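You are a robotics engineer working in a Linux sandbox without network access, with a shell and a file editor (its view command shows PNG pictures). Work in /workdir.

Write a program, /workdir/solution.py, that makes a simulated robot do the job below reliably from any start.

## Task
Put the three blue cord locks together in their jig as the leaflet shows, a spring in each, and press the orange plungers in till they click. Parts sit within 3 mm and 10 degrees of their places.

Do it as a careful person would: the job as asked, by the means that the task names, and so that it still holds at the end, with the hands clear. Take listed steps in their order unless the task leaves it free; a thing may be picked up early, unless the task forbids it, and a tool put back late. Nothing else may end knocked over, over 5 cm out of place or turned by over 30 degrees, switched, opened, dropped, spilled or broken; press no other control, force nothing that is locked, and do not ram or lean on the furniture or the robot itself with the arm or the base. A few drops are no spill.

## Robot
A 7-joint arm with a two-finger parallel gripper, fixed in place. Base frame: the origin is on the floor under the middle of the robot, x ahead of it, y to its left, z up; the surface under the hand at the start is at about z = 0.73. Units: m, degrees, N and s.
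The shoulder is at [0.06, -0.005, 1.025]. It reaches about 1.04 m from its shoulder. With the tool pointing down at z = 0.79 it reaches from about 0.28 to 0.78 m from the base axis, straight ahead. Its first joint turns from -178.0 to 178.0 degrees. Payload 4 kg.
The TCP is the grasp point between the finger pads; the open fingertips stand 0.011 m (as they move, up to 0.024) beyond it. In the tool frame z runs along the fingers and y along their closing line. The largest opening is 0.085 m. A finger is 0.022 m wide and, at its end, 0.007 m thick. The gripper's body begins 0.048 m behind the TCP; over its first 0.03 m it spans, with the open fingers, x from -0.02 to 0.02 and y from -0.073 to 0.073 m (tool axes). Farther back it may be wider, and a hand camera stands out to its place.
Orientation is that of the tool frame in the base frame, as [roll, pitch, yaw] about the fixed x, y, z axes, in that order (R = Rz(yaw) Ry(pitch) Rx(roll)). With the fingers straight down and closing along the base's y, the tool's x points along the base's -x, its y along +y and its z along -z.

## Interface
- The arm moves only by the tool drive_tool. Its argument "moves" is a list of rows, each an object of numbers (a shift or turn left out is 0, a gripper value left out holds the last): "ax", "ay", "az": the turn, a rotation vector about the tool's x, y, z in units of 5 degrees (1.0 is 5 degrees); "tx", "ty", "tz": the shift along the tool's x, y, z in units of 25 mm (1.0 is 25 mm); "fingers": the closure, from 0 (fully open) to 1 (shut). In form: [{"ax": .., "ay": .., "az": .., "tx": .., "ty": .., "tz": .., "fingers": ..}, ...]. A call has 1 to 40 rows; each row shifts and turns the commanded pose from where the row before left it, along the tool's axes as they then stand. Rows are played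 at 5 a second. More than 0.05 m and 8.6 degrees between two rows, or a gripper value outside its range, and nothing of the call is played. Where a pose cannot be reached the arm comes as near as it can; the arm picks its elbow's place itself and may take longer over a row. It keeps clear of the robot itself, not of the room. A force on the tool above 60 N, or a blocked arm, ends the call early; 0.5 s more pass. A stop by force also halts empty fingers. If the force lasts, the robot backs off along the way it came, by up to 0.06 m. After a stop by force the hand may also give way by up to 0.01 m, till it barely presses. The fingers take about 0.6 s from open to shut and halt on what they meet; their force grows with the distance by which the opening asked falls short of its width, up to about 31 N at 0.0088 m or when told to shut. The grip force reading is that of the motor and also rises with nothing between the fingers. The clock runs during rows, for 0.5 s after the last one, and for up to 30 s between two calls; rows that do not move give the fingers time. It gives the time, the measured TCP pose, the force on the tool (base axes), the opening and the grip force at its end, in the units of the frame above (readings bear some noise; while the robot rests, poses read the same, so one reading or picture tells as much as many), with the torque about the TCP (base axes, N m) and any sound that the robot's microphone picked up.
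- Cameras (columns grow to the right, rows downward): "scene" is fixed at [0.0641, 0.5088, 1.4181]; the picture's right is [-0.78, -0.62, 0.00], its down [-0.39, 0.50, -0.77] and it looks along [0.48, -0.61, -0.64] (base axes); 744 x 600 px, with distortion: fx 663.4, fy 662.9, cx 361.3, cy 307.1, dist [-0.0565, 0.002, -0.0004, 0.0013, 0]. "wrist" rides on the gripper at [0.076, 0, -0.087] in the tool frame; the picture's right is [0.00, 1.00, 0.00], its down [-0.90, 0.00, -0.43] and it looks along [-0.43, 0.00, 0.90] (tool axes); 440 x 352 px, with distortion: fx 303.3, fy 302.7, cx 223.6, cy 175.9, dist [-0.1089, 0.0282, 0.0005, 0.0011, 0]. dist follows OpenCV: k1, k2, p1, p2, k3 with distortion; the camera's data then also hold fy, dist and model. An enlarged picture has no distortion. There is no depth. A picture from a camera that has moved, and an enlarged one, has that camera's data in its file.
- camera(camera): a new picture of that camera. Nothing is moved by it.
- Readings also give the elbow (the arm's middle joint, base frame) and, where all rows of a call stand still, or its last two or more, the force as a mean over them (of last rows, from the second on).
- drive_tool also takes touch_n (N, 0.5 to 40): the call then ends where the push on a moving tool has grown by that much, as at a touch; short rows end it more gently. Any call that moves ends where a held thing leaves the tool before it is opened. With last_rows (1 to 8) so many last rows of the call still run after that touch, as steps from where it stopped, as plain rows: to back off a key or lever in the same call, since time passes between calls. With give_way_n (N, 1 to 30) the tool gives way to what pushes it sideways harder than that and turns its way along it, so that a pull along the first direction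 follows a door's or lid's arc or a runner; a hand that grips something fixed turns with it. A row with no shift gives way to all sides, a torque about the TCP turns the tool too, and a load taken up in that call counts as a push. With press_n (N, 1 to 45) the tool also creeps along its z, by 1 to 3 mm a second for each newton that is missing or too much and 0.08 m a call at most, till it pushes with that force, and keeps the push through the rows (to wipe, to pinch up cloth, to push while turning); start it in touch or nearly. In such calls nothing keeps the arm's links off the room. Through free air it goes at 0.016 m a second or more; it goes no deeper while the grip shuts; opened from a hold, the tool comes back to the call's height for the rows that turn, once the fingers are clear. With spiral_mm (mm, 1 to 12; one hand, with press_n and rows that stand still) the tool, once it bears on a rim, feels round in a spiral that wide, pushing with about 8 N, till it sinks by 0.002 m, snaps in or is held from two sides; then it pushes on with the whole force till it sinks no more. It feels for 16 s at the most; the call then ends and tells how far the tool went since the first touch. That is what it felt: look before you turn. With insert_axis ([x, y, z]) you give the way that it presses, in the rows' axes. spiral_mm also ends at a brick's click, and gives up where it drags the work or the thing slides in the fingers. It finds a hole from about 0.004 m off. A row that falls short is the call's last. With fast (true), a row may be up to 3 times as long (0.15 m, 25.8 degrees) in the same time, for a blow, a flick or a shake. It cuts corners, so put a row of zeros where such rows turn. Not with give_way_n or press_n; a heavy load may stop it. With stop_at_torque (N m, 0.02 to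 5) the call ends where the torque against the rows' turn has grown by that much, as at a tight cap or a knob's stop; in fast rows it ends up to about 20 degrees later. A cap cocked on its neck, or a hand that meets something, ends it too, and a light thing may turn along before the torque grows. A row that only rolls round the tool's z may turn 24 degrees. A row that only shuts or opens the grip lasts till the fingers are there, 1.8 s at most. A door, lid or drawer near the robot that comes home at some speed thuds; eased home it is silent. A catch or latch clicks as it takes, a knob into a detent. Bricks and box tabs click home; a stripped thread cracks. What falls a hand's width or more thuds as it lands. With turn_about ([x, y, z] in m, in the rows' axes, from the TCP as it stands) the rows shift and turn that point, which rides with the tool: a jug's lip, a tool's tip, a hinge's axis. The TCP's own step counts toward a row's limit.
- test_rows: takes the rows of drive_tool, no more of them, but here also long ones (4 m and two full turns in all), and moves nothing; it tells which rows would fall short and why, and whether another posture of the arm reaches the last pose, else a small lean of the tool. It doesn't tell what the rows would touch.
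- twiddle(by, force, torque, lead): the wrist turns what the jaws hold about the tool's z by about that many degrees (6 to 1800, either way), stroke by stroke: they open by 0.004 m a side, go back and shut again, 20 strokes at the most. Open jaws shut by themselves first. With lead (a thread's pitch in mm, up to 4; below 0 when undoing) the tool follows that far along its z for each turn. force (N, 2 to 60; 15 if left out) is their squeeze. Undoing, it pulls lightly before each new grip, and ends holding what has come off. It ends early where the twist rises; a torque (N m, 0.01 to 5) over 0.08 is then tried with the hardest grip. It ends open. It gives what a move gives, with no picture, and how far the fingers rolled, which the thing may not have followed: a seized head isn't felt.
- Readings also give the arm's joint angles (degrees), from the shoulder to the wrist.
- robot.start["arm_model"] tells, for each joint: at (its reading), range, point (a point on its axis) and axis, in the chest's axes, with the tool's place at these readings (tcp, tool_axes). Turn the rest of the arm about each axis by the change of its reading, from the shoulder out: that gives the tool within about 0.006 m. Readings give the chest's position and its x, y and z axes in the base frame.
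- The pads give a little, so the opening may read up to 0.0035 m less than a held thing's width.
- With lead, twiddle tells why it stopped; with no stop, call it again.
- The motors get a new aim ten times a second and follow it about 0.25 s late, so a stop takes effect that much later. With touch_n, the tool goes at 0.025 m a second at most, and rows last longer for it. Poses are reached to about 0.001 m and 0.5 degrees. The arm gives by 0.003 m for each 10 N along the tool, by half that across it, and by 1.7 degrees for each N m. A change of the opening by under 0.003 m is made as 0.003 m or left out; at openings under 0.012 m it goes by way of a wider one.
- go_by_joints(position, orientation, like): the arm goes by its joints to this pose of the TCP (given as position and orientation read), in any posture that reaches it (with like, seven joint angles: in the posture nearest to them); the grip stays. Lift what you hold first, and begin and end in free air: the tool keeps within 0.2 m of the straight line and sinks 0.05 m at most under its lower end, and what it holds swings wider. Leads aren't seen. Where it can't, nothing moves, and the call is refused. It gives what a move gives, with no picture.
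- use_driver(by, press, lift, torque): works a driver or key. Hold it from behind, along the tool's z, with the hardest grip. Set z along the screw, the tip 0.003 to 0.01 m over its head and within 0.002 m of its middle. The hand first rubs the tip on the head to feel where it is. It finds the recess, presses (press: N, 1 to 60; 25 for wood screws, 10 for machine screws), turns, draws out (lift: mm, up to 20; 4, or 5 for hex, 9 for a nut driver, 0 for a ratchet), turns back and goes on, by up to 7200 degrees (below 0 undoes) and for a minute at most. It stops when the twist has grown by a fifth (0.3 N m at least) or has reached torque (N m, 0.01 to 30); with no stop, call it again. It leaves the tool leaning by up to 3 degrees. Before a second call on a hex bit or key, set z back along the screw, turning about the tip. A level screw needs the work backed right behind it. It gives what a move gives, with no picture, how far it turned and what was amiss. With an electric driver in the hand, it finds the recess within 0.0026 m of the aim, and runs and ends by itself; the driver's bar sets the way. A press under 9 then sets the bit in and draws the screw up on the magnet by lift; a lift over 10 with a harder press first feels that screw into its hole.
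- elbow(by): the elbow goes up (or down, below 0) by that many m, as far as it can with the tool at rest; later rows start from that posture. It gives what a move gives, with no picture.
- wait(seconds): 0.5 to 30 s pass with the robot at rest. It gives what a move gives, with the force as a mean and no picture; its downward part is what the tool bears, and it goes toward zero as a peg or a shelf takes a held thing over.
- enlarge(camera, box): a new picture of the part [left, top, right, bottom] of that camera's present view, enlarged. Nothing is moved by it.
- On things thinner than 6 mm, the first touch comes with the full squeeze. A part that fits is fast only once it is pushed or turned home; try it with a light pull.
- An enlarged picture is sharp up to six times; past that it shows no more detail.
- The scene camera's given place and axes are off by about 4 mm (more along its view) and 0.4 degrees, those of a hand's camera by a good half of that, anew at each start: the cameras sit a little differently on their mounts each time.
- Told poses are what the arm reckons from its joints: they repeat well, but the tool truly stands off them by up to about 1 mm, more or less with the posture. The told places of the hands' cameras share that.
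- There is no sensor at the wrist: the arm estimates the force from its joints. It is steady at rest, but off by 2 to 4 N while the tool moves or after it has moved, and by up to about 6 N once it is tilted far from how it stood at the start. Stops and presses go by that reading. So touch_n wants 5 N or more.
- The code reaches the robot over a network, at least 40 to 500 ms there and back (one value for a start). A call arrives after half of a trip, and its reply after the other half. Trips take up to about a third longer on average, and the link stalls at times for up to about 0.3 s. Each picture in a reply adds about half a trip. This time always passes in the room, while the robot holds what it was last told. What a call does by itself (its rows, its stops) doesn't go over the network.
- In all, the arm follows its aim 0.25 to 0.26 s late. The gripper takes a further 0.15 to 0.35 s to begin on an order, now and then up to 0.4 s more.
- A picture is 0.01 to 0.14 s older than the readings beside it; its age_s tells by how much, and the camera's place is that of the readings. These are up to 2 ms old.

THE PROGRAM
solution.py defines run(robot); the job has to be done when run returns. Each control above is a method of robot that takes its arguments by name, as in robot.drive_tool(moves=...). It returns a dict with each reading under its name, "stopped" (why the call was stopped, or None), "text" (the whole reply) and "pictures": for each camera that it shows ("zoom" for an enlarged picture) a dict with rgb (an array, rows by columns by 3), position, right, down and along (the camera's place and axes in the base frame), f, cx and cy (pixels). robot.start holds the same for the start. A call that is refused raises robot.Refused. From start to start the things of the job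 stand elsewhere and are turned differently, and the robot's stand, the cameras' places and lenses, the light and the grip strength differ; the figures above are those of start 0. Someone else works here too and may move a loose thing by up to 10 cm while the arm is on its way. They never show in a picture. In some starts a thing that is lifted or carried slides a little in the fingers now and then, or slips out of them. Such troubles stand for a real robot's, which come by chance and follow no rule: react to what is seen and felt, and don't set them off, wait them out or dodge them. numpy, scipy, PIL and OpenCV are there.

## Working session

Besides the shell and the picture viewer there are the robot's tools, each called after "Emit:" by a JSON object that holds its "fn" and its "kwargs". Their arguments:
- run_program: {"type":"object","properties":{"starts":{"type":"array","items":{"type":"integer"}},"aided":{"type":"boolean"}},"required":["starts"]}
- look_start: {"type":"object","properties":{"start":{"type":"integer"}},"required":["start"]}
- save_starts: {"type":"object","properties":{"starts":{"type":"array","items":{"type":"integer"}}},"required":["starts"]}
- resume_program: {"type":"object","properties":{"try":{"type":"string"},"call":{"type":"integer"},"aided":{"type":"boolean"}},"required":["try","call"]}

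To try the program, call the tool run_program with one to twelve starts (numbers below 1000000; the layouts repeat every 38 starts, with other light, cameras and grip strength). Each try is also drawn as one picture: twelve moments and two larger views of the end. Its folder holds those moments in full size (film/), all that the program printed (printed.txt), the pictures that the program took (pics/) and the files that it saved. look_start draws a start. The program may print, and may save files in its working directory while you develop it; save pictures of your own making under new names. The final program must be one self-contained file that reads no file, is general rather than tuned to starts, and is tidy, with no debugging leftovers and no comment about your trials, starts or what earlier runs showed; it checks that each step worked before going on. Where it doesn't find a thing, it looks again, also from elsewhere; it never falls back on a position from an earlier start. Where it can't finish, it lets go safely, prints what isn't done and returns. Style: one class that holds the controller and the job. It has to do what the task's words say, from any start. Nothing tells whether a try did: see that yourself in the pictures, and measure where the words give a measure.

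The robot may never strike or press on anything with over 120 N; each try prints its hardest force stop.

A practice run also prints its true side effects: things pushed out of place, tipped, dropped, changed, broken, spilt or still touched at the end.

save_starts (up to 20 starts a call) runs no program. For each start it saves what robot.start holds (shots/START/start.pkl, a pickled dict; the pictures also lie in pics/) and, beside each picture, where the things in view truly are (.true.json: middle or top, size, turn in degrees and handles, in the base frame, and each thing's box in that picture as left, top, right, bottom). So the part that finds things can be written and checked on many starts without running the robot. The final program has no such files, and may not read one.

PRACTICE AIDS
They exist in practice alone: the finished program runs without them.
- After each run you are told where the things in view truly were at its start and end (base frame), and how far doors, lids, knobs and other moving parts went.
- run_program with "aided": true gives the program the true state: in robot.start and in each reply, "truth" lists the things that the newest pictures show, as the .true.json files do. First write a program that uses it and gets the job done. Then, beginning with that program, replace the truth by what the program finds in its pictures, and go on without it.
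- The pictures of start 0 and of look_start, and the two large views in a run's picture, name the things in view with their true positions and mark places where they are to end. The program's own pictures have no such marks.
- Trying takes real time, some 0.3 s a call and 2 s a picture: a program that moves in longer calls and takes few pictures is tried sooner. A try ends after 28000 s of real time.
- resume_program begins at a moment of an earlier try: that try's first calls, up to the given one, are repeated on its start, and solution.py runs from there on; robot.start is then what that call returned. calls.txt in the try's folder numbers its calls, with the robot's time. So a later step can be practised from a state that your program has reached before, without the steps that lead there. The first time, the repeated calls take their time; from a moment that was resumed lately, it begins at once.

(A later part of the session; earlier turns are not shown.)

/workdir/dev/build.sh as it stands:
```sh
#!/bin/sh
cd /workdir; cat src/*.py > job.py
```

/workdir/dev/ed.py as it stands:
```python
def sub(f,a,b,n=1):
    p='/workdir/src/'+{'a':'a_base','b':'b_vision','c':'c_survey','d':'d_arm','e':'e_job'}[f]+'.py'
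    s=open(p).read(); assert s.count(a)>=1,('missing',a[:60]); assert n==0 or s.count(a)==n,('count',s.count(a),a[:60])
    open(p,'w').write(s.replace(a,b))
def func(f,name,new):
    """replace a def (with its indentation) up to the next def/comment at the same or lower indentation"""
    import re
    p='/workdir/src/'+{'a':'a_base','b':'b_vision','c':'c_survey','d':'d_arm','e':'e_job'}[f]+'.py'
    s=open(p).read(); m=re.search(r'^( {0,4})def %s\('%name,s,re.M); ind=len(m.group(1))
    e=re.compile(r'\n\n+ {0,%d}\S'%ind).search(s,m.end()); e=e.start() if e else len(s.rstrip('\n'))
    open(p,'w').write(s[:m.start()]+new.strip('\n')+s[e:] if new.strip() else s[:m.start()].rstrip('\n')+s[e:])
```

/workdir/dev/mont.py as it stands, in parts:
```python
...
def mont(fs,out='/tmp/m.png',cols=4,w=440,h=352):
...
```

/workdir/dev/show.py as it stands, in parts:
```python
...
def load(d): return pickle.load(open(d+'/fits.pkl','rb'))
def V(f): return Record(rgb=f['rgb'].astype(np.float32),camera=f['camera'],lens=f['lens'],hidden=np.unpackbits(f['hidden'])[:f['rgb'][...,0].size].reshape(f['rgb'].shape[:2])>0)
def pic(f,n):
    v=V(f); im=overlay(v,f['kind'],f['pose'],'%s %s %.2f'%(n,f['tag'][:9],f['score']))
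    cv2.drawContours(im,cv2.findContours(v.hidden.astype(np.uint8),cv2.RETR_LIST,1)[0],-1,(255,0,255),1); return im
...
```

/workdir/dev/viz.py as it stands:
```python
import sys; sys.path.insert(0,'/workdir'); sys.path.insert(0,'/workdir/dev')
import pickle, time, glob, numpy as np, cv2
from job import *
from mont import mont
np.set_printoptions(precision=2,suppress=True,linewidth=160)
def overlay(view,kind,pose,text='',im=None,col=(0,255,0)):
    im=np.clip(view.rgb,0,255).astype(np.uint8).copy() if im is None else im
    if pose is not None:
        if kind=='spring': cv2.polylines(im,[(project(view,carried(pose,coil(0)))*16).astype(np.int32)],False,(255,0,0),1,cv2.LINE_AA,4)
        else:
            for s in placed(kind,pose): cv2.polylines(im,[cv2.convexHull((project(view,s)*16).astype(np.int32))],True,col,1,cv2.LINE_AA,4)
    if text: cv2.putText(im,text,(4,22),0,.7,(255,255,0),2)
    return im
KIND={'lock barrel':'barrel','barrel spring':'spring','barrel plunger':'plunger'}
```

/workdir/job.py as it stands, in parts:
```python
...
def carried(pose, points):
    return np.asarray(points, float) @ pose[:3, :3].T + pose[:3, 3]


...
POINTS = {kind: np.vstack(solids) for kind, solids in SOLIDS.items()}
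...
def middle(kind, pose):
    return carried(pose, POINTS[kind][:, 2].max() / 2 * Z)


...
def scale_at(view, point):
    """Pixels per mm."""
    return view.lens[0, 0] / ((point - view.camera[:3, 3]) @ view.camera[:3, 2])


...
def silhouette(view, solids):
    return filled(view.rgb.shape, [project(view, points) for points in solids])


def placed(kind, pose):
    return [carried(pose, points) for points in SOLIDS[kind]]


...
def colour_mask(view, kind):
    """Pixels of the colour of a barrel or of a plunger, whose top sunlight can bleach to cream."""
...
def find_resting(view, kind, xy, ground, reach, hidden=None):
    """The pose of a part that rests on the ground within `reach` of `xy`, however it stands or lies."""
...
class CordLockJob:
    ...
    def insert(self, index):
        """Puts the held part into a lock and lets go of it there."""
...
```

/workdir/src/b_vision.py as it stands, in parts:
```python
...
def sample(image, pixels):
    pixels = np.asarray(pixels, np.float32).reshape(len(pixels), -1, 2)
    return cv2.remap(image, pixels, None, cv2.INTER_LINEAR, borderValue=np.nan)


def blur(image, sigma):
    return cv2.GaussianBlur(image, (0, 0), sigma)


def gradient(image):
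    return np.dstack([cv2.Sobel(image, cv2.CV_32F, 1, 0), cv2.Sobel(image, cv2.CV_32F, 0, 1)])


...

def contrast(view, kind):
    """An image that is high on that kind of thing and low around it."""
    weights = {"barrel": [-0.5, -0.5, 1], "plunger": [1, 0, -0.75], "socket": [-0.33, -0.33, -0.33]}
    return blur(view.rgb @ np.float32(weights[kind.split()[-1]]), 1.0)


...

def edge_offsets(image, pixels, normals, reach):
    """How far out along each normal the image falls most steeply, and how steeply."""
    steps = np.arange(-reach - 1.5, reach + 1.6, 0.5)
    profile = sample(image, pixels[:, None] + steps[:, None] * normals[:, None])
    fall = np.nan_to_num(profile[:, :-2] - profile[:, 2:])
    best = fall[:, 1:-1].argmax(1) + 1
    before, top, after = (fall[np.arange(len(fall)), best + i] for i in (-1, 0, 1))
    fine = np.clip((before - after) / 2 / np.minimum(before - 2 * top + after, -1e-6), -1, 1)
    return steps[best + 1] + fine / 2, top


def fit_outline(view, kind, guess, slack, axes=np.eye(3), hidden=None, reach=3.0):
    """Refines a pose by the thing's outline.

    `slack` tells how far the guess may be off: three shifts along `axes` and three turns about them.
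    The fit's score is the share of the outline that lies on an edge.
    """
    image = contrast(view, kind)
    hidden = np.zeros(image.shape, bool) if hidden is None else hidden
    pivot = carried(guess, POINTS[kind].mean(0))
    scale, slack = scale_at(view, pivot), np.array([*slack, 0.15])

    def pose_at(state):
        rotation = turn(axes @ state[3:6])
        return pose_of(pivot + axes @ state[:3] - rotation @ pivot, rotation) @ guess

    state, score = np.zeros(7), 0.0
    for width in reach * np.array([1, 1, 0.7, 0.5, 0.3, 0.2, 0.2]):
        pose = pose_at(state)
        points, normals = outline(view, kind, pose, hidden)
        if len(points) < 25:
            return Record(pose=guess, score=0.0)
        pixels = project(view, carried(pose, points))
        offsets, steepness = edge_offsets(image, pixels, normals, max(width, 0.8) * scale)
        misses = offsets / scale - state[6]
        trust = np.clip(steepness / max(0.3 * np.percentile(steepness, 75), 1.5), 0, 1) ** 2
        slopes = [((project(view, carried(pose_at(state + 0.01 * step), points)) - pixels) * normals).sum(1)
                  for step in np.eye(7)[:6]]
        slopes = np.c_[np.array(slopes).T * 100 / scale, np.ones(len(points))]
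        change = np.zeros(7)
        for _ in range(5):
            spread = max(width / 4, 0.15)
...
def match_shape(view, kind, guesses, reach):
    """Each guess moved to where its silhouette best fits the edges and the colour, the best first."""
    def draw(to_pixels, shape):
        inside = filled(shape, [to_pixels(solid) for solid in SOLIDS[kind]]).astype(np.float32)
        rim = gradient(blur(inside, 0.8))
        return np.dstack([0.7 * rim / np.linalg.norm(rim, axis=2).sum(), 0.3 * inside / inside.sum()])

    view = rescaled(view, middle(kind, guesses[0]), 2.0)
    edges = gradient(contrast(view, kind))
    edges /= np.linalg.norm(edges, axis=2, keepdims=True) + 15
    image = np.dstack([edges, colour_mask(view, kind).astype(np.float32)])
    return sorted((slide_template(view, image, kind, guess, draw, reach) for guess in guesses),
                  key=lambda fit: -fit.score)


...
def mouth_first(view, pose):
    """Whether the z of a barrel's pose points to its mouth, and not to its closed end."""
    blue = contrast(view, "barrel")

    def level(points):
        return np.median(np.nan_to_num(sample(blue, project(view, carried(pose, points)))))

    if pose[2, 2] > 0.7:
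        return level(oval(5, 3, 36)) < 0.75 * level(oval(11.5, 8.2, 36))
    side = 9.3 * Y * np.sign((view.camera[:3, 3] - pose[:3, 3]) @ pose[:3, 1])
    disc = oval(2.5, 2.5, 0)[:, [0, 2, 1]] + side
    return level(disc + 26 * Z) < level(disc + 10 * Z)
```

```bash
cd /workdir && grep -n -e 'plunger' -e look_again -e wide runs/015_start18/log.txt | cut -c1-230 | awk 'NR<14 || /look_again/ || /wide/ && NR>40 || /check_spot/' | head -50; echo ----; grep -A45 '!!' runs/015_start25/log.txt | cut -c1-200 | head -60
```

```text
19:    wide0 [('b', 656, 61, 0.83), ('b', 517, 143, 0.84), ('b', 739, -143, 0.83), ('s', 559, -50, 0.38), ('s', 581, -143, 0.25), ('s', 359, 155, 0.36), ('s', 359, 237, 0.43), ('s', 391, -70, 0.26), ('p', 591, -145, 0.23), ('p', 5
32:t92 check_spot plunger[ 591. -145.]
33:    #21 check_spot plunger 0.48 [ 589.1 -152.   730. ] ax[0.0, -0.0, 1.0] h52
34:t98 check_spot plunger[ 502. -119.]
35:    #22 check_spot plunger 0.57 [ 498.2 -125.   730. ] ax[-0.0, -0.0, 1.0] h136
69:t196 check_spot plunger[337.   9.]
70:    #42 check_spot plunger 0.00 [328.8 -13.5 730.1] ax[0.0, -0.0, 1.0] h175
71:t205 check_spot plunger[461. -11.]
72:    #43 check_spot plunger 0.00 [471.9  -9.6 730. ] ax[0.0, -0.0, 1.0] h169
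73:t208 check_spot plunger[355. -33.]
74:    #44 check_spot plunger 0.00 [352.4 -47.6 730. ] ax[-0.0, 0.0, 1.0] h89
75:t211 check_spot plunger[471.  19.]
76:    #45 check_spot plunger 0.00 [467.2  17.8 730. ] ax[0.0, -0.0, 1.0] h154
77:t215 check_spot plunger[ 479. -196.]
78:    #46 check_spot plunger 0.46 [ 484.8 -202.9  730. ] ax[-0.0, -0.0, 1.0] h132
79:t219 check_spot plunger[ 350. -146.]
80:    #47 check_spot plunger 0.00 [ 327.3 -165.2  736.2] ax[0.99, -0.0, 0.14] h90
81:t222 check_spot plunger[ 308. -212.]
82:    #48 check_spot plunger 0.00 [ 312.8 -226.2  736.2] ax[-0.99, -0.0, 0.14] h-90
157:t427 check_spot plunger[ 493. -193.]
158:    #82 check_spot plunger 0.44 [ 485.1 -202.8  730. ] ax[-0.0, -0.0, 1.0] h133
159:t434 check_spot plunger[ 505. -118.]
160:    #83 check_spot plunger 0.53 [ 498.3 -125.1  730. ] ax[-0.0, -0.0, 1.0] h138
161:t437 check_spot plunger[ 366. -106.]
162:    #84 check_spot plunger 0.00 [ 347.2 -101.9  730. ] ax[-0.0, 0.0, 1.0] h2
185:t484 check_spot plunger[ 494. -121.]
186:    #95 check_spot plunger 0.62 [ 498.  -125.2  730.1] ax[0.0, 0.0, 1.0] h136
187:t488 check_spot plunger[ 593. -144.]
188:    #96 check_spot plunger 0.75 [ 588.8 -151.8  730.1] ax[0.0, 0.0, 1.0] h50
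222:    wide10 [('p', 494, -194, 0.62), ('p', 505, -120, 0.46), ('s', 365, -71, 0.45), ('p', 359, -84, 0.47), ('s', 581, -142, 0.22), ('p', 594, -143, 0.17), ('s', 590, -58, 0.16)]
240:    wide11 [('p', 492, -193, 0.55), ('p', 505, -119, 0.44), ('p', 365, -106, 0.56), ('s', 862, -152, 0.39), ('s', 730, -313, 0.27), ('s', 874, -219, 0.29), ('s', 924, -182, 0.3), ('s', 931, -205, 0.3), ('s', 901, -212, 0.22)]
241:t639 check_spot plunger[ 492. -193.]
242:    #118 check_spot plunger 0.55 [ 484.9 -202.6  730. ] ax[-0.0, -0.0, 1.0] h130
243:t643 check_spot plunger[ 365. -106.]
244:    #119 check_spot plunger 0.00 [368.7 -94.7 730. ] ax[0.0, -0.0, 1.0] h90
247:    wide12 [('s', 360, -113, 0.56), ('p', 349, -228, 1.0), ('s', 443, -25, 0.23), ('s', 573, -55, 0.16), ('p', 499, -137, 0.17), ('p', 366, -291, 0.59), ('s', 472, -187, 0.16), ('s', 464, -198, 0.16), ('p', 452, -27, 0.15), ('
264:    wide13 [('s', 361, 19, 0.69), ('s', 361, -48, 0.36), ('s', 362, 54, 0.24)]
265:t699 look_again plunger
269:    wide14 [('p', 471, 15, 0.45), ('p', 464, -17, 0.36), ('p', 491, 72, 0.35), ('s', 865, -155, 0.49), ('s', 681, -325, 0.44), ('p', 286, 57, 0.31), ('s', 601, -324, 0.44), ('s', 472, -197, 0.21), ('s', 356, -139, 0.28), ('s',
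270:t734 check_spot plunger[471.  15.]
271:    #130 check_spot plunger 0.00 [478.2   7.6 740.9] ax[-0.36, -0.93, 0.09] h-34
272:t742 check_spot plunger[464. -17.]
273:    #131 check_spot plunger 0.00 [472.8 -17.5 739.6] ax[-0.98, 0.17, 0.14] h170
274:t745 check_spot plunger[491.  72.]
275:    #132 check_spot plunger 0.00 [486.   81.1 730. ] ax[-0.0, 0.0, 1.0] h78
276:t748 check_spot plunger[286.  57.]
277:    #133 check_spot plunger 0.00 [289.8  61.9 730. ] ax[0.0, -0.0, 1.0] h153
278:t754 check_spot plunger[ 486. -195.]
279:    #134 check_spot plunger 0.52 [ 484.8 -202.8  730.1] ax[0.0, 0.0, 1.0] h130
280:t760 check_spot plunger[316.   3.]
----
  !! insert RuntimeError('the barrel left the fingers') [602.7 163.5 837.3] [7.1, 47.6, -18.0, 76.4, 15.7, 58.4, -89.3]
t187 recover
t187 search_near barrel[602.7 163.6]
    wide4 [('b', 602, 212, 0.94), ('s', 675, 265, 0.51), ('s', 412, 96, 0.48), ('s', 411, 125, 0.52), ('s', 415, 150, 0.43), ('s', 413, 48, 0.34), ('s', 412, 3, 0.4), ('s', 413, 23, 0.26), ('s', 589, 
t191 check_spot barrel[602. 212.]
    #44 check_spot barrel 0.81 [591.8 199.6 739.2] ax[0.47, 0.88, 0.0] h152
   plan_grasp None
t195 look_again barrel
t195 check_lock barrel 2
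    #45 check_lock seated barrel 0.10 [658.8 134.9 738. ] ax[-0.0, 0.0, 1.0] h90
t199 survey -40
    wide5 [('b', 600, 216, 0.94), ('s', 676, 263, 0.76), ('p', 766, -78, 0.78), ('s', 596, -80, 0.57), ('p', 654, -94, 0.52), ('p', 527, -108, 0.56), ('s', 503, -150, 0.68), ('s', 337, 262, 0.71), ('s
t225 check_spot barrel[600. 216.]
    #46 check_spot barrel 0.81 [591.9 199.9 739.3] ax[0.47, 0.88, -0.0] h152
t235 check_spot spring[676. 263.]
    #47 check_spot spring 0.94 [677.2 265.5 730. ] ax[0.0, 0.0, 1.0] h-30
t238 check_spot spring[596. -80.]
    #48 check_spot spring 0.95 [594.9 -81.5 730. ] ax[0.0, 0.0, 1.0] h-30
t243 check_spot spring[ 503. -150.]
    #49 check_spot spring 0.95 [ 502.4 -149.6  730. ] ax[0.0, 0.0, 1.0] h0
t246 check_spot plunger[766. -78.]
    #50 check_spot plunger 0.95 [768.1 -78.3 730. ] ax[0.0, 0.0, 1.0] h100
t250 check_spot plunger[654. -94.]
    #51 check_spot plunger 0.94 [652.1 -96.9 730. ] ax[0.0, 0.0, 1.0] h27
t252 check_spot plunger[ 527. -108.]
    #52 check_spot plunger 0.93 [ 526.7 -109.   730. ] ax[0.0, 0.0, 1.0] h23
   plan_grasp None
t255 look_again barrel
t255 check_lock barrel 2
    #53 check_lock seated barrel 0.09 [658.  132.7 738. ] ax[-0.0, -0.0, 1.0] h90
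t262 survey 30
    wide6 [('b', 601, 216, 0.93), ('s', 678, 263, 0.67), ('p', 768, -77, 0.72), ('p', 527, -108, 0.63), ('s', 593, -83, 0.56), ('s', 505, -149, 0.68), ('p', 654, -93, 0.46), ('s', 368, 292, 0.72), ('s
t289 check_spot barrel[601. 216.]
    #54 check_spot barrel 0.81 [591.6 200.2 739.3] ax[0.47, 0.88, -0.0] h152
t300 check_spot spring[678. 263.]
    #55 check_spot spring 0.94 [677.  265.4 730. ] ax[0.0, 0.0, 1.0] h-30
t302 check_spot spring[593. -83.]
    #56 check_spot spring 0.95 [595.1 -81.5 730. ] ax[0.0, 0.0, 1.0] h-30
t307 check_spot spring[ 505. -149.]
    #57 check_spot spring 0.95 [ 502.5 -149.5  730. ] ax[0.0, 0.0, 1.0] h-30
t310 check_spot plunger[768. -77.]
    #58 check_spot plunger 0.95 [768.  -78.4 730. ] ax[0.0, 0.0, 1.0] h101
t314 check_spot plunger[ 527. -108.]
    #59 check_spot plunger 0.94 [ 526.7 -108.8  730. ] ax[0.0, 0.0, 1.0] h23
t318 check_spot plunger[654. -93.]
    #60 check_spot plunger 0.94 [652.  -96.7 730. ] ax[0.0, 0.0, 1.0] h27
```

```bash
cd /workdir && python3 dev/show.py runs/015_start18 21 22 46 82 95 96 && cp /tmp/m.png /tmp/m1.png && python3 dev/show.py runs/015_start25 44 46 && python3 - <<'E'
import cv2,numpy as np
a=cv2.imread('/tmp/m1.png');b=cv2.imread('/tmp/m.png')
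w=max(a.shape[1],b.shape[1])
p=lambda x:np.pad(x,((0,0),(0,w-x.shape[1]),(0,0)))
cv2.imwrite('/tmp/m.png',np.vstack([p(a),p(b)]))
E
cat dev/show.py
```

```text
from viz import *
def load(d): return pickle.load(open(d+'/fits.pkl','rb'))
def V(f): return Record(rgb=f['rgb'].astype(np.float32),camera=f['camera'],lens=f['lens'],hidden=np.unpackbits(f['hidden'])[:f['rgb'][...,0].size].reshape(f['rgb'].shape[:2])>0)
def pic(f,n):
    v=V(f); im=overlay(v,f['kind'],f['pose'],'%s %s %.2f'%(n,f['tag'][:9],f['score']))
    cv2.drawContours(im,cv2.findContours(v.hidden.astype(np.uint8),cv2.RETR_LIST,1)[0],-1,(255,0,255),1); return im
if __name__=='__main__':
    D=load(sys.argv[1]); ims=[]
    for a in sys.argv[2:]:
        if a[0]=='w':
            for f in D['wides'][int(a[1:])]:
                im=f['rgb'].copy(); cv2.drawContours(im,cv2.findContours(V(f).hidden.astype(np.uint8),cv2.RETR_LIST,1)[0],-1,(255,0,255),1); ims.append(im)
        elif a[0].isdigit():
            r=[int(x) for x in a.split('-')]
            ims+=[pic(D['fits'][n],n) for n in range(r[0],min(r[-1]+1,len(D['fits'])))]
        else: ims+=[pic(f,n) for n,f in enumerate(D['fits']) if f['tag']==a]
    c=min(len(ims),4) if len(ims)<=8 else 6 if len(ims)<=24 else 8; w=min(440,1600//c); mont(ims,cols=c,w=w,h=w*4//5)
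```

View /tmp/m.png

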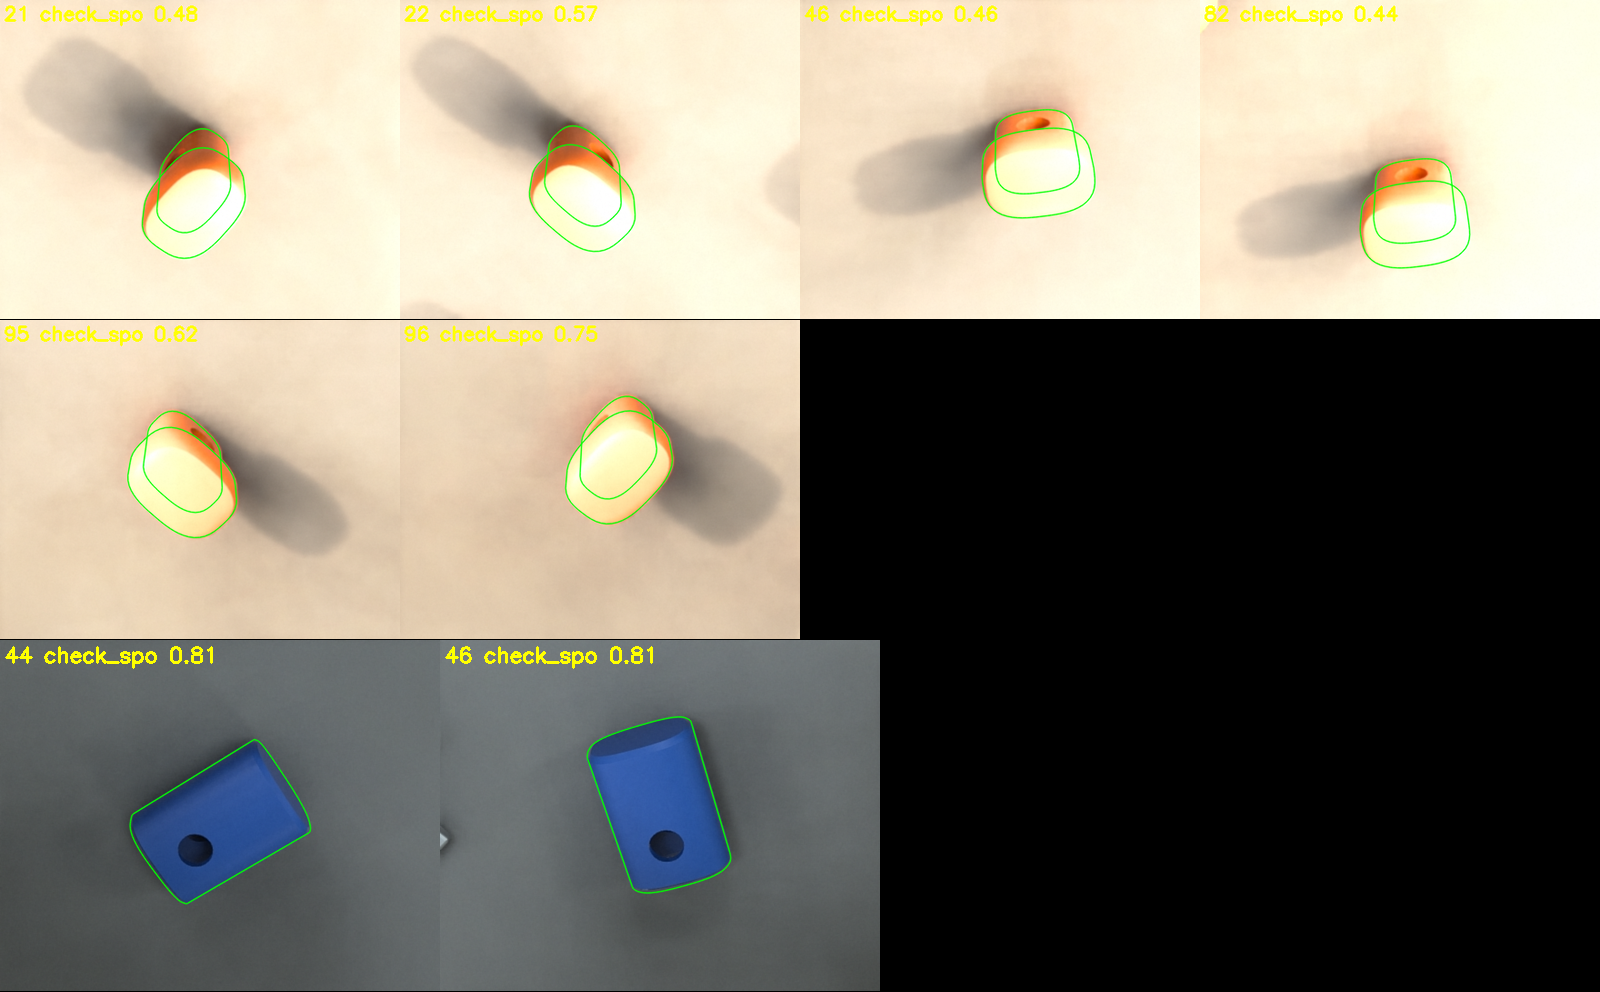

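```bash
cd /workdir && cat > dev/t7.py <<'E'
"""re-score logged plunger searches"""
import sys,glob,pickle,importlib
sys.path.insert(0,'/workdir');sys.path.insert(0,'/workdir/dev')
from show import *
import job
from multiprocessing import Pool
def items():
    out=[]
    for d in sorted(glob.glob('runs/01[1-9]_*')+glob.glob('runs/02*_*')):
        try: D=load(d)
        except Exception: continue
        for n,f in enumerate(D['fits']):
            if f['fn']=='find_resting' and f['kind']=='plunger' and f['score']<0.8: out.append((d,n,f))
    return out
def work(it):
    d,n,f=it; v=V(f); a=f['args']
    r=job.find_resting(v,*a[:4],v.hidden)
    return d,n,f['score'],r.score,r.pose,f['pose']
if __name__=='__main__':
    I=items(); R=Pool(8).map(work,I)
    ims=[]
    for it,r in sorted(zip(I,R),key=lambda x:x[1][3]):
        if float(sys.argv[1])<=r[3]<=float(sys.argv[2]):
            f=dict(it[2]); f['pose']=r[4]; f['score']=r[3]; f['tag']='%.2f>'%r[2]; ims.append(pic(f,it[0][-2:]+'#%d'%it[1]))
    print(len(I),'zero',sum(r[3]==0 for r in R),np.sort([round(r[3],2) for r in R if r[3]>0]).tolist())
    mont(ims[:40],cols=8,w=200,h=160)
E
nproc; time python3 dev/t7.py 0.01 0.8
```

```text
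2
95 zero 44 [0.22, 0.23, 0.27, 0.27, 0.28, 0.32, 0.36, 0.37, 0.37, 0.39, 0.44, 0.46, 0.48, 0.52, 0.53, 0.55, 0.55, 0.56, 0.57, 0.58, 0.58, 0.62, 0.68, 0.71, 0.72, 0.75, 0.76, 0.78, 0.78, 0.78, 0.79, 0.79, 0.79, 0.79, 0.79, 0.79, 0.79, 0.8, 0.85, 0.85, 0.88, 0.88, 0.88, 0.88, 0.89, 0.89, 0.89, 0.89, 0.89, 0.9, 0.9]
real	0m21.788s
user	0m38.397s
sys	0m1.727s
```

View /tmp/m.png

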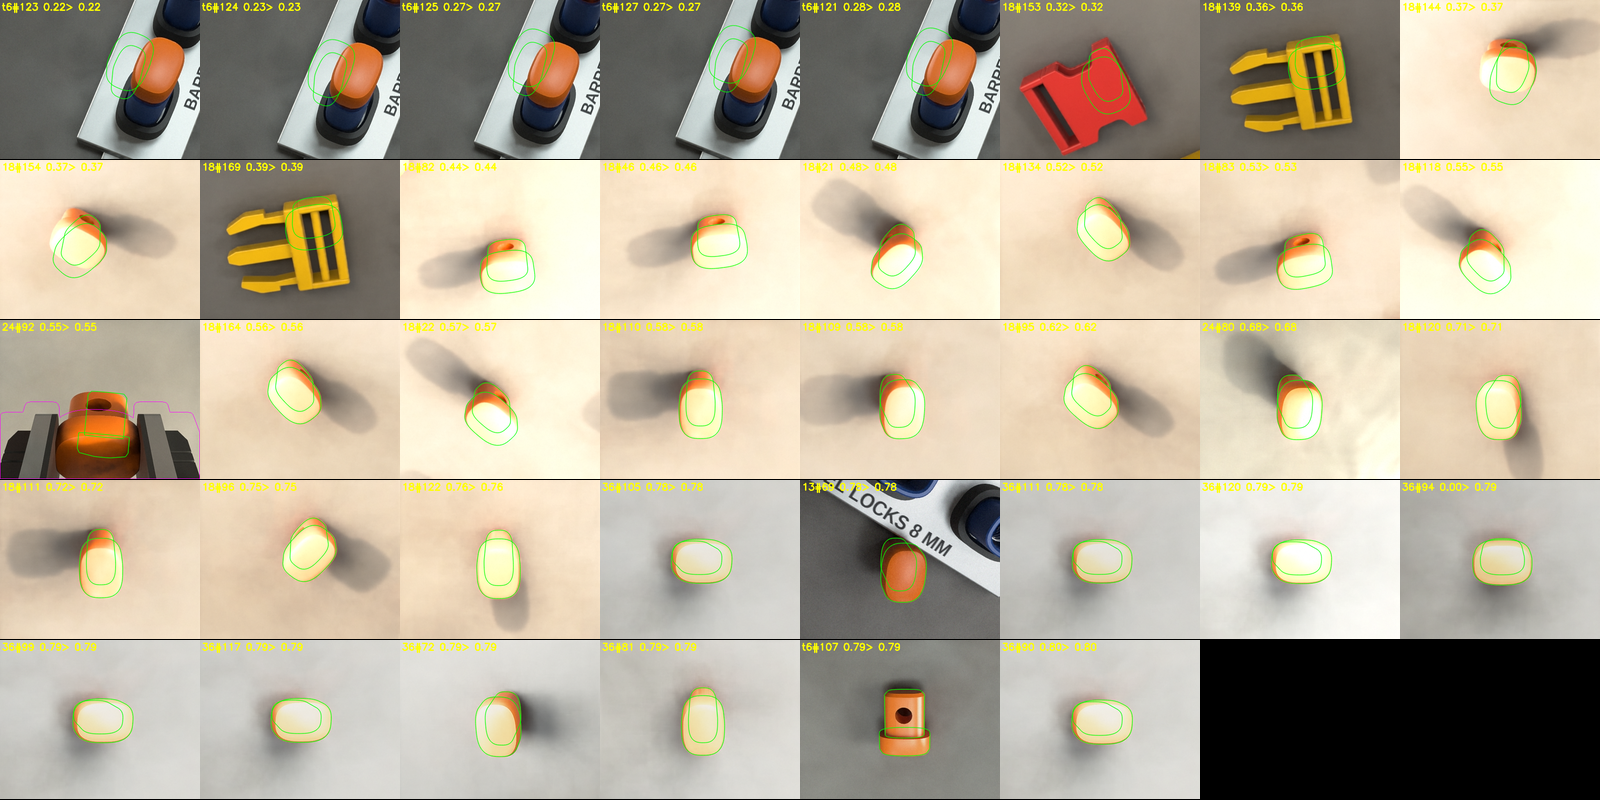

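```bash
cd /workdir && python3 - <<'E'
import sys; sys.path.insert(0,'dev')
from ed import *
func('b','contrast','''
def contrasts(view, kind):
    """Images that are high on that kind of thing and low around it: by its colour and, in sunlight, its glare."""
    weights = {"barrel": [-0.5, -0.5, 1], "plunger": [1, 0, -0.75], "socket": [-0.33, -0.33, -0.33]}
    images = [view.rgb @ np.float32(weights[kind.split()[-1]])]
    if kind.endswith("plunger"):
        images.append(1.5 * np.maximum(view.rgb[..., 1], 225))
    return [blur(image, 1.0) for image in images]
''')
sub('b','''def edge_offsets(image, pixels, normals, reach):
    """How far out along each normal the image falls most steeply, and how steeply."""
    steps = np.arange(-reach - 1.5, reach + 1.6, 0.5)
    profile = sample(image, pixels[:, None] + steps[:, None] * normals[:, None])
    fall = np.nan_to_num(profile[:, :-2] - profile[:, 2:])
''','''def edge_offsets(images, pixels, normals, reach):
    """How far out along each normal one of the images falls most steeply, and how steeply."""
    steps = np.arange(-reach - 1.5, reach + 1.6, 0.5)
    profiles = np.array([sample(image, pixels[:, None] + steps[:, None] * normals[:, None]) for image in images])
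    fall = np.nan_to_num(profiles[..., :-2] - profiles[..., 2:]).max(0)
''')
sub('b','''    image = contrast(view, kind)
    hidden = np.zeros(image.shape, bool) if hidden is None else hidden
''','''    images = contrasts(view, kind)
    hidden = np.zeros(images[0].shape, bool) if hidden is None else hidden
''')
sub('b','edge_offsets(image, pixels, normals, max','edge_offsets(images, pixels, normals, max')
sub('b','''    edges = gradient(contrast(view, kind))
''','''    edges, *others = [gradient(image) for image in contrasts(view, kind)]
    for other in others:
        edges = np.where((other ** 2).sum(2, keepdims=True) > (edges ** 2).sum(2, keepdims=True), other, edges)
''')
sub('b','''blue = contrast(view, "barrel")''','''blue = contrasts(view, "barrel")[0]''')
E
dev/build.sh;  python3 dev/t7.py 0.01 0.8
```

```text
95 zero 44 [0.25, 0.25, 0.27, 0.27, 0.27, 0.32, 0.32, 0.35, 0.39, 0.52, 0.54, 0.55, 0.61, 0.72, 0.74, 0.76, 0.78, 0.78, 0.78, 0.78, 0.78, 0.79, 0.79, 0.79, 0.79, 0.79, 0.79, 0.79, 0.79, 0.8, 0.8, 0.8, 0.81, 0.81, 0.81, 0.81, 0.82, 0.84, 0.85, 0.85, 0.89, 0.89, 0.9, 0.9, 0.9, 0.9, 0.9, 0.9, 0.9, 0.9, 0.9]
```

View /tmp/m.png

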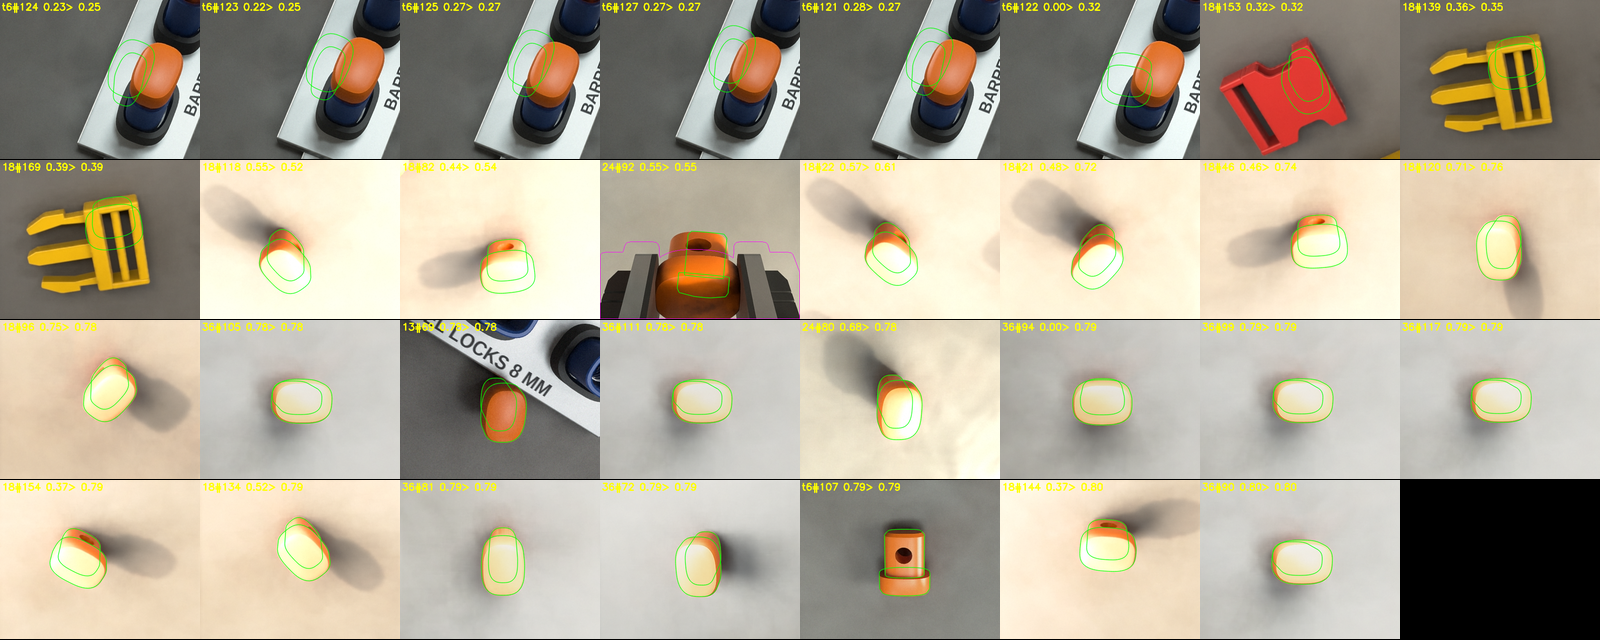

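```bash
cd /workdir && grep -B16 -A22 '#92 ' runs/015_start24/log.txt | cut -c1-170; python3 dev/show.py runs/015_start24 86-95
```

```text
   measure_grip (True, '[ 1.1  0.6 46.5] ax[-0.01, 0.01, -1.0] h1', 'w18.7')
   lower_into (True, 'foot-seat', array([-0.2,  1.7,  1. ]), 'F', array([-0.4,  2.7,  5.7]))
t460 check_lock plunger 1
    #87 check_lock seated plunger 0.92 [658.3  78.3 757.6] ax[0.0, 0.0, 1.0] h92
   plan_grasp plunger [635.6 -19.  752. ] yaw/tilt [77.4  0. ] gap 8 direct False rest 0 cost 6.3
t462 pick plunger[635.6 -18.9 746. ]
    wide9 [('p', 631, -21, 0.61), ('s', 626, -8, 0.23), ('s', 605, -262, 0.17), ('s', 450, -261, 0.17)]
    #88 pick plunger 0.82 [634.6 -19.6 730. ] ax[0.0, -0.0, 1.0] h167
    #89 pick plunger 0.87 [635.4 -19.  730. ] ax[0.0, -0.01, 1.0] h168
   plan_grasp plunger [635.1 -20.7 748. ] yaw/tilt [77.9  0. ] gap 8 direct False rest 0 cost 6.3
t487 put_down 0.0
    #90 measure_grip plunger 0.58 [635.5 -21.1 756.1] ax[-0.01, -0.02, 1.0] h169
    #91 measure_grip plunger 0.70 [632.9 -28.9 760.8] ax[0.09, 0.38, 0.92] h167
   measure_grip (True, '[-8.7 -0.1 40.3] ax[0.39, 0.01, -0.92] h-89', 'w25.8')
    wide10 [('p', 700, -75, 0.36), ('s', 801, -202, 0.2)]
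t492 check_spot plunger[700. -75.]
    #92 check_spot plunger 0.55 [704.4 -73.1 736.2] ax[-0.21, -0.97, 0.14] h-12
    #93 measure_grip plunger 0.69 [698.5 -80.8 799.7] ax[0.0, 0.0, 1.0] h172
    #94 measure_grip plunger 0.75 [699.9 -71.  801.9] ax[-0.03, -0.39, 0.92] h173
   measure_grip (True, '[-8.9  0.3 40.3] ax[0.39, 0.0, -0.92] h-89', 'w25.8')
   plan_grasp plunger [698.5 -80.4 752. ] yaw/tilt [-7.4  0. ] gap 8 direct True rest 0 cost 0.4
t504 pick plunger[698.5 -80.4 746. ]
    wide11 [('p', 701, -87, 0.79), ('s', 418, -217, 0.38), ('s', 403, -147, 0.3), ('s', 417, -79, 0.17), ('s', 420, -112, 0.15), ('s', 419, -232, 0.33), ('s', 727, -271, 
    #95 pick plunger 0.85 [699.5 -68.4 736.3] ax[-0.14, -0.98, 0.14] h-8
    #96 pick plunger 0.82 [699.6 -67.6 736.3] ax[-0.14, -0.98, 0.14] h-8
   plan_grasp plunger [696.6 -89.1 738.3] yaw/tilt [262. -40.] gap 8 direct False rest 0 cost 7.9
    wide12 [('p', 694, -90, 0.8), ('s', 677, -90, 0.15)]
    #97 pick plunger 0.87 [699.4 -67.4 736.3] ax[-0.14, -0.98, 0.14] h-8
    #98 pick plunger 0.87 [699.7 -67.5 736.3] ax[-0.14, -0.98, 0.14] h-8
   plan_grasp plunger [696.6 -89.  738.3] yaw/tilt [261.8 -40. ] gap 8 direct False rest 0 cost 7.6
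t540 put_down 0.0
    #99 measure_grip plunger 0.69 [699.4 -67.2 766.4] ax[-0.08, -0.99, 0.14] h-4
    #100 measure_grip plunger 0.70 [699.7 -65.3 766.6] ax[-0.08, -0.99, 0.12] h-4
   measure_grip (True, '[-15.7   0.7  40. ] ax[0.67, -0.06, -0.74] h-96', 'w25.5')
    wide13 [('s', 715, -267, 0.47)]
    #101 measure_grip plunger 0.56 [619.  -82.5 801.1] ax[0.02, 0.0, 1.0] h-7
    #102 measure_grip plunger 0.86 [616.5 -83.1 794.2] ax[0.08, 0.01, 1.0] h-2
   measure_grip (True, '[-17.9   1.6  46.2] ax[0.65, -0.08, -0.76] h-97', 'w25.5')
   plan_grasp plunger [619.3 -80.5 752.6] yaw/tilt [-2.2  0. ] gap 8 direct True rest 0 cost 0.5
```

View /tmp/m.png

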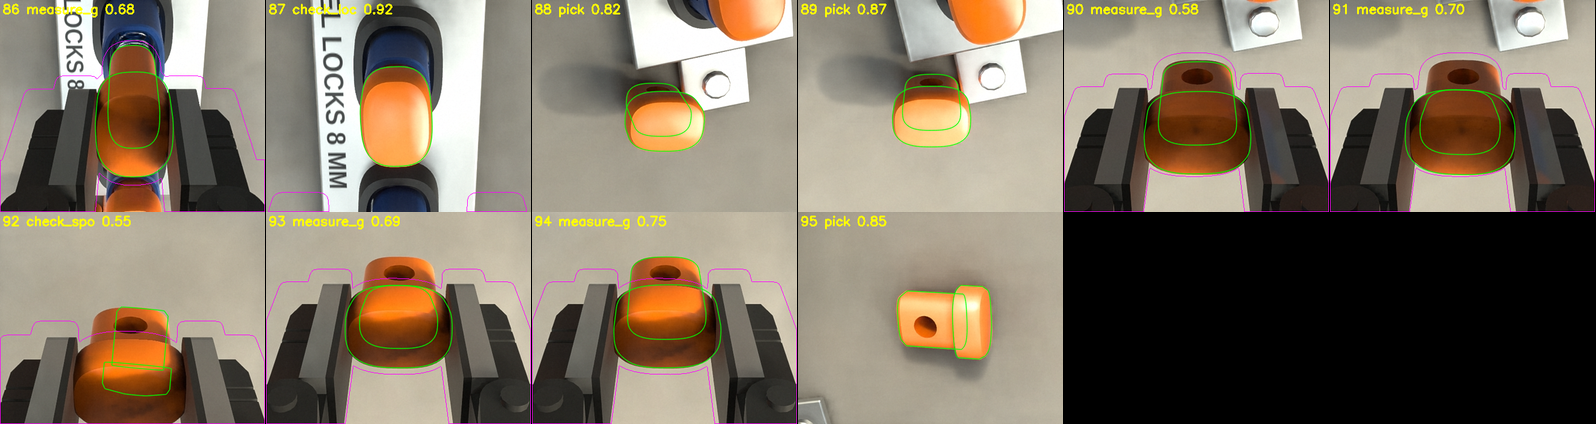

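```bash
cd /workdir && cat > dev/t8.py <<'E'
"""pairs of grip fits that differ"""
import sys,glob
sys.path.insert(0,'/workdir');sys.path.insert(0,'/workdir/dev')
from show import *
import job
ims=[];tot=0;S=[]
def gain(v,kind,p):
    ins=silhouette(v,placed(kind,p)); return (2*colour_mask(v,kind)[ins]-1).sum()/scale_at(v,middle(kind,p))**2
for d in sorted(glob.glob('runs/01[1-9]_*')+glob.glob('runs/02*_*')):
    try: F=load(d)['fits']
    except Exception: continue
    for n,(a,b) in enumerate(zip(F,F[1:])):
        if a['tag']==b['tag']=='measure_grip' and a['fn']=='fit_outline' and a['args'][2][0]==1.5 and b['fn']=='fit_outline':
            tot+=1; S.append((a['kind'],a['score']))
            dist=np.abs(carried(a['pose'],POINTS[a['kind']])-carried(b['pose'],POINTS[a['kind']])).max()
            if dist>2.5:
                v=V(a); ga,gb=gain(v,a['kind'],a['pose']),gain(v,a['kind'],b['pose'])
                if b['score']>a['score']-0.0:
                    im=pic(a,''); im=overlay(Record(rgb=im.astype(np.float32),camera=v.camera,lens=v.lens),b['kind'],b['pose'],'')
                    ims.append(im)
                    print(d[-6:],n,a['kind'],'d%.1f'%dist,'%.2f %.2f'%(a['score'],b['score']),'%.0f %.0f'%(ga,gb))
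print(tot,{k:np.percentile([s for q,s in S if q==k],[0,5,50]).round(2) for k in('barrel','plunger')})
mont(ims[:32],cols=8,w=200,h=160)
E
python3 dev/t8.py
```

```text
tart29 47 barrel d6.8 0.70 0.79 650 722
tart29 50 barrel d6.7 0.69 0.75 652 720
tart29 55 barrel d6.4 0.75 0.82 657 728
tart29 58 barrel d5.4 0.70 0.76 694 738
tart29 63 barrel d6.1 0.75 0.82 653 720
tart33 48 barrel d5.5 0.80 0.80 607 671
tart33 62 barrel d5.8 0.79 0.87 621 688
tart33 64 barrel d6.1 0.82 0.84 612 682
start6 36 barrel d7.1 0.70 0.81 651 735
start6 51 barrel d5.4 0.74 0.80 702 751
start6 54 barrel d5.7 0.73 0.78 693 745
start6 81 plunger d4.2 0.63 0.67 398 353
start6 84 plunger d3.8 0.63 0.69 401 359
tart10 39 barrel d5.7 0.75 0.80 666 731
tart10 53 barrel d6.4 0.79 0.80 666 733
tart10 83 plunger d2.6 0.70 0.76 481 493
tart11 37 barrel d5.3 0.72 0.79 686 749
tart11 40 barrel d5.2 0.70 0.77 699 752
tart11 45 barrel d6.6 0.82 0.82 678 741
tart11 48 barrel d6.3 0.79 0.80 681 733
tart21 43 barrel d5.1 0.77 0.87 625 684
tart21 80 plunger d4.5 0.61 0.63 395 343
tart32 26 barrel d5.3 0.78 0.82 717 751
tart32 34 barrel d5.1 0.75 0.82 704 747
tart32 37 barrel d4.5 0.73 0.80 722 754
tart32 42 barrel d3.2 0.85 0.90 626 665
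tart32 44 barrel d3.2 0.81 0.87 639 667
tart36 35 barrel d4.8 0.73 0.79 706 739
tart36 43 barrel d5.4 0.74 0.81 709 747
tart36 46 barrel d5.0 0.74 0.80 708 745
tart13 27 barrel d5.6 0.75 0.81 651 713
tart13 35 barrel d5.5 0.71 0.81 615 682
tart13 44 barrel d6.1 0.75 0.82 647 722
start3 34 barrel d6.6 0.83 0.84 652 736
start3 68 plunger d3.4 0.66 0.73 469 493
start3 84 plunger d3.6 0.65 0.72 483 510
tart36 26 barrel d5.5 0.72 0.75 646 696
tart36 35 barrel d4.5 0.73 0.79 708 740
tart36 43 barrel d5.1 0.72 0.79 713 750
tart36 46 barrel d4.7 0.72 0.77 712 748
start4 26 barrel d6.0 0.73 0.81 679 743
start4 29 barrel d5.8 0.73 0.78 682 741
start4 35 barrel d5.0 0.73 0.79 705 749
start4 38 barrel d5.2 0.71 0.76 701 748
start4 43 barrel d6.4 0.76 0.80 666 742
start5 26 barrel d4.9 0.73 0.76 631 688
start5 35 barrel d6.0 0.73 0.80 673 740
start5 43 barrel d6.6 0.76 0.81 668 742
start5 69 plunger d3.1 0.67 0.75 324 344
start5 72 plunger d2.6 0.66 0.72 341 364
start8 25 barrel d5.6 0.75 0.80 674 725
start8 28 barrel d4.6 0.75 0.76 664 716
start8 43 barrel d5.4 0.72 0.82 677 729
tart14 26 barrel d5.4 0.72 0.80 593 656
tart14 29 barrel d6.1 0.69 0.78 633 698
tart14 37 barrel d5.7 0.79 0.82 687 732
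tart14 46 barrel d5.8 0.81 0.84 709 751
tart14 49 barrel d5.3 0.76 0.83 715 750
tart14 88 plunger d7.1 0.61 0.77 413 445
tart15 26 barrel d2.8 0.79 0.82 720 696
tart15 33 barrel d4.5 0.61 0.83 737 771
tart15 40 barrel d5.5 0.72 0.81 651 724
tart15 43 barrel d5.1 0.72 0.80 665 724
tart15 48 barrel d5.4 0.73 0.80 627 689
tart15 51 barrel d5.1 0.73 0.79 657 716
tart16 34 barrel d5.2 0.79 0.89 667 721
tart16 44 barrel d5.8 0.75 0.88 602 666
tart16 48 barrel d5.0 0.79 0.87 666 725
tart16 90 plunger d3.1 0.69 0.75 463 487
tart17 35 barrel d5.7 0.73 0.81 509 579
tart18 62 barrel d4.9 0.71 0.76 715 748
tart18 112 plunger d3.0 0.68 0.75 351 373
tart18 115 plunger d3.6 0.66 0.72 281 303
tart19 26 barrel d6.1 0.73 0.78 613 695
tart19 36 barrel d6.1 0.81 0.84 670 738
tart19 39 barrel d5.9 0.76 0.79 682 740
tart19 48 barrel d3.0 0.77 0.78 640 613
tart20 41 barrel d5.5 0.80 0.87 659 733
tart20 49 barrel d4.1 0.80 0.86 665 727
tart20 51 barrel d3.6 0.82 0.86 679 729
tart20 55 barrel d5.2 0.77 0.83 668 731
tart20 58 barrel d5.2 0.75 0.77 682 741
tart20 95 plunger d2.5 0.65 0.71 492 504
tart22 29 barrel d5.3 0.66 0.71 661 717
tart22 37 barrel d3.1 0.71 0.72 658 700
tart22 40 barrel d6.1 0.70 0.73 658 715
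tart22 45 barrel d6.0 0.72 0.78 659 723
tart22 79 plunger d2.7 0.71 0.71 467 495
tart22 82 plunger d3.3 0.67 0.71 480 503
tart23 27 barrel d6.3 0.74 0.81 686 749
tart23 30 barrel d6.0 0.73 0.79 706 751
tart23 35 barrel d5.9 0.77 0.84 694 747
tart23 38 barrel d6.1 0.71 0.81 697 748
tart23 53 barrel d6.4 0.75 0.84 646 716
tart23 56 barrel d6.4 0.71 0.78 646 719
tart23 79 plunger d2.9 0.70 0.74 327 351
tart23 103 plunger d2.8 0.69 0.76 503 517
tart23 106 plunger d2.9 0.68 0.73 496 512
tart24 35 barrel d5.4 0.77 0.83 674 730
tart24 43 barrel d5.8 0.75 0.84 653 718
tart24 46 barrel d5.9 0.78 0.78 674 734
tart24 73 plunger d3.3 0.66 0.73 441 464
tart24 76 plunger d2.8 0.68 0.73 422 443
tart24 82 plunger d2.9 0.69 0.75 456 476
tart24 90 plunger d8.4 0.58 0.70 491 469
tart24 93 plunger d10.3 0.69 0.75 454 541
tart24 101 plunger d7.9 0.56 0.86 362 438
tart26 71 plunger d3.2 0.70 0.70 353 398
tart26 93 plunger d4.8 0.56 0.60 118 155
tart26 101 plunger d6.5 0.61 0.69 197 223
tart26 103 plunger d3.2 0.50 0.56 424 393
385 {'barrel': array([0.61, 0.7 , 0.79]), 'plunger': array([0.5 , 0.61, 0.67])}
```

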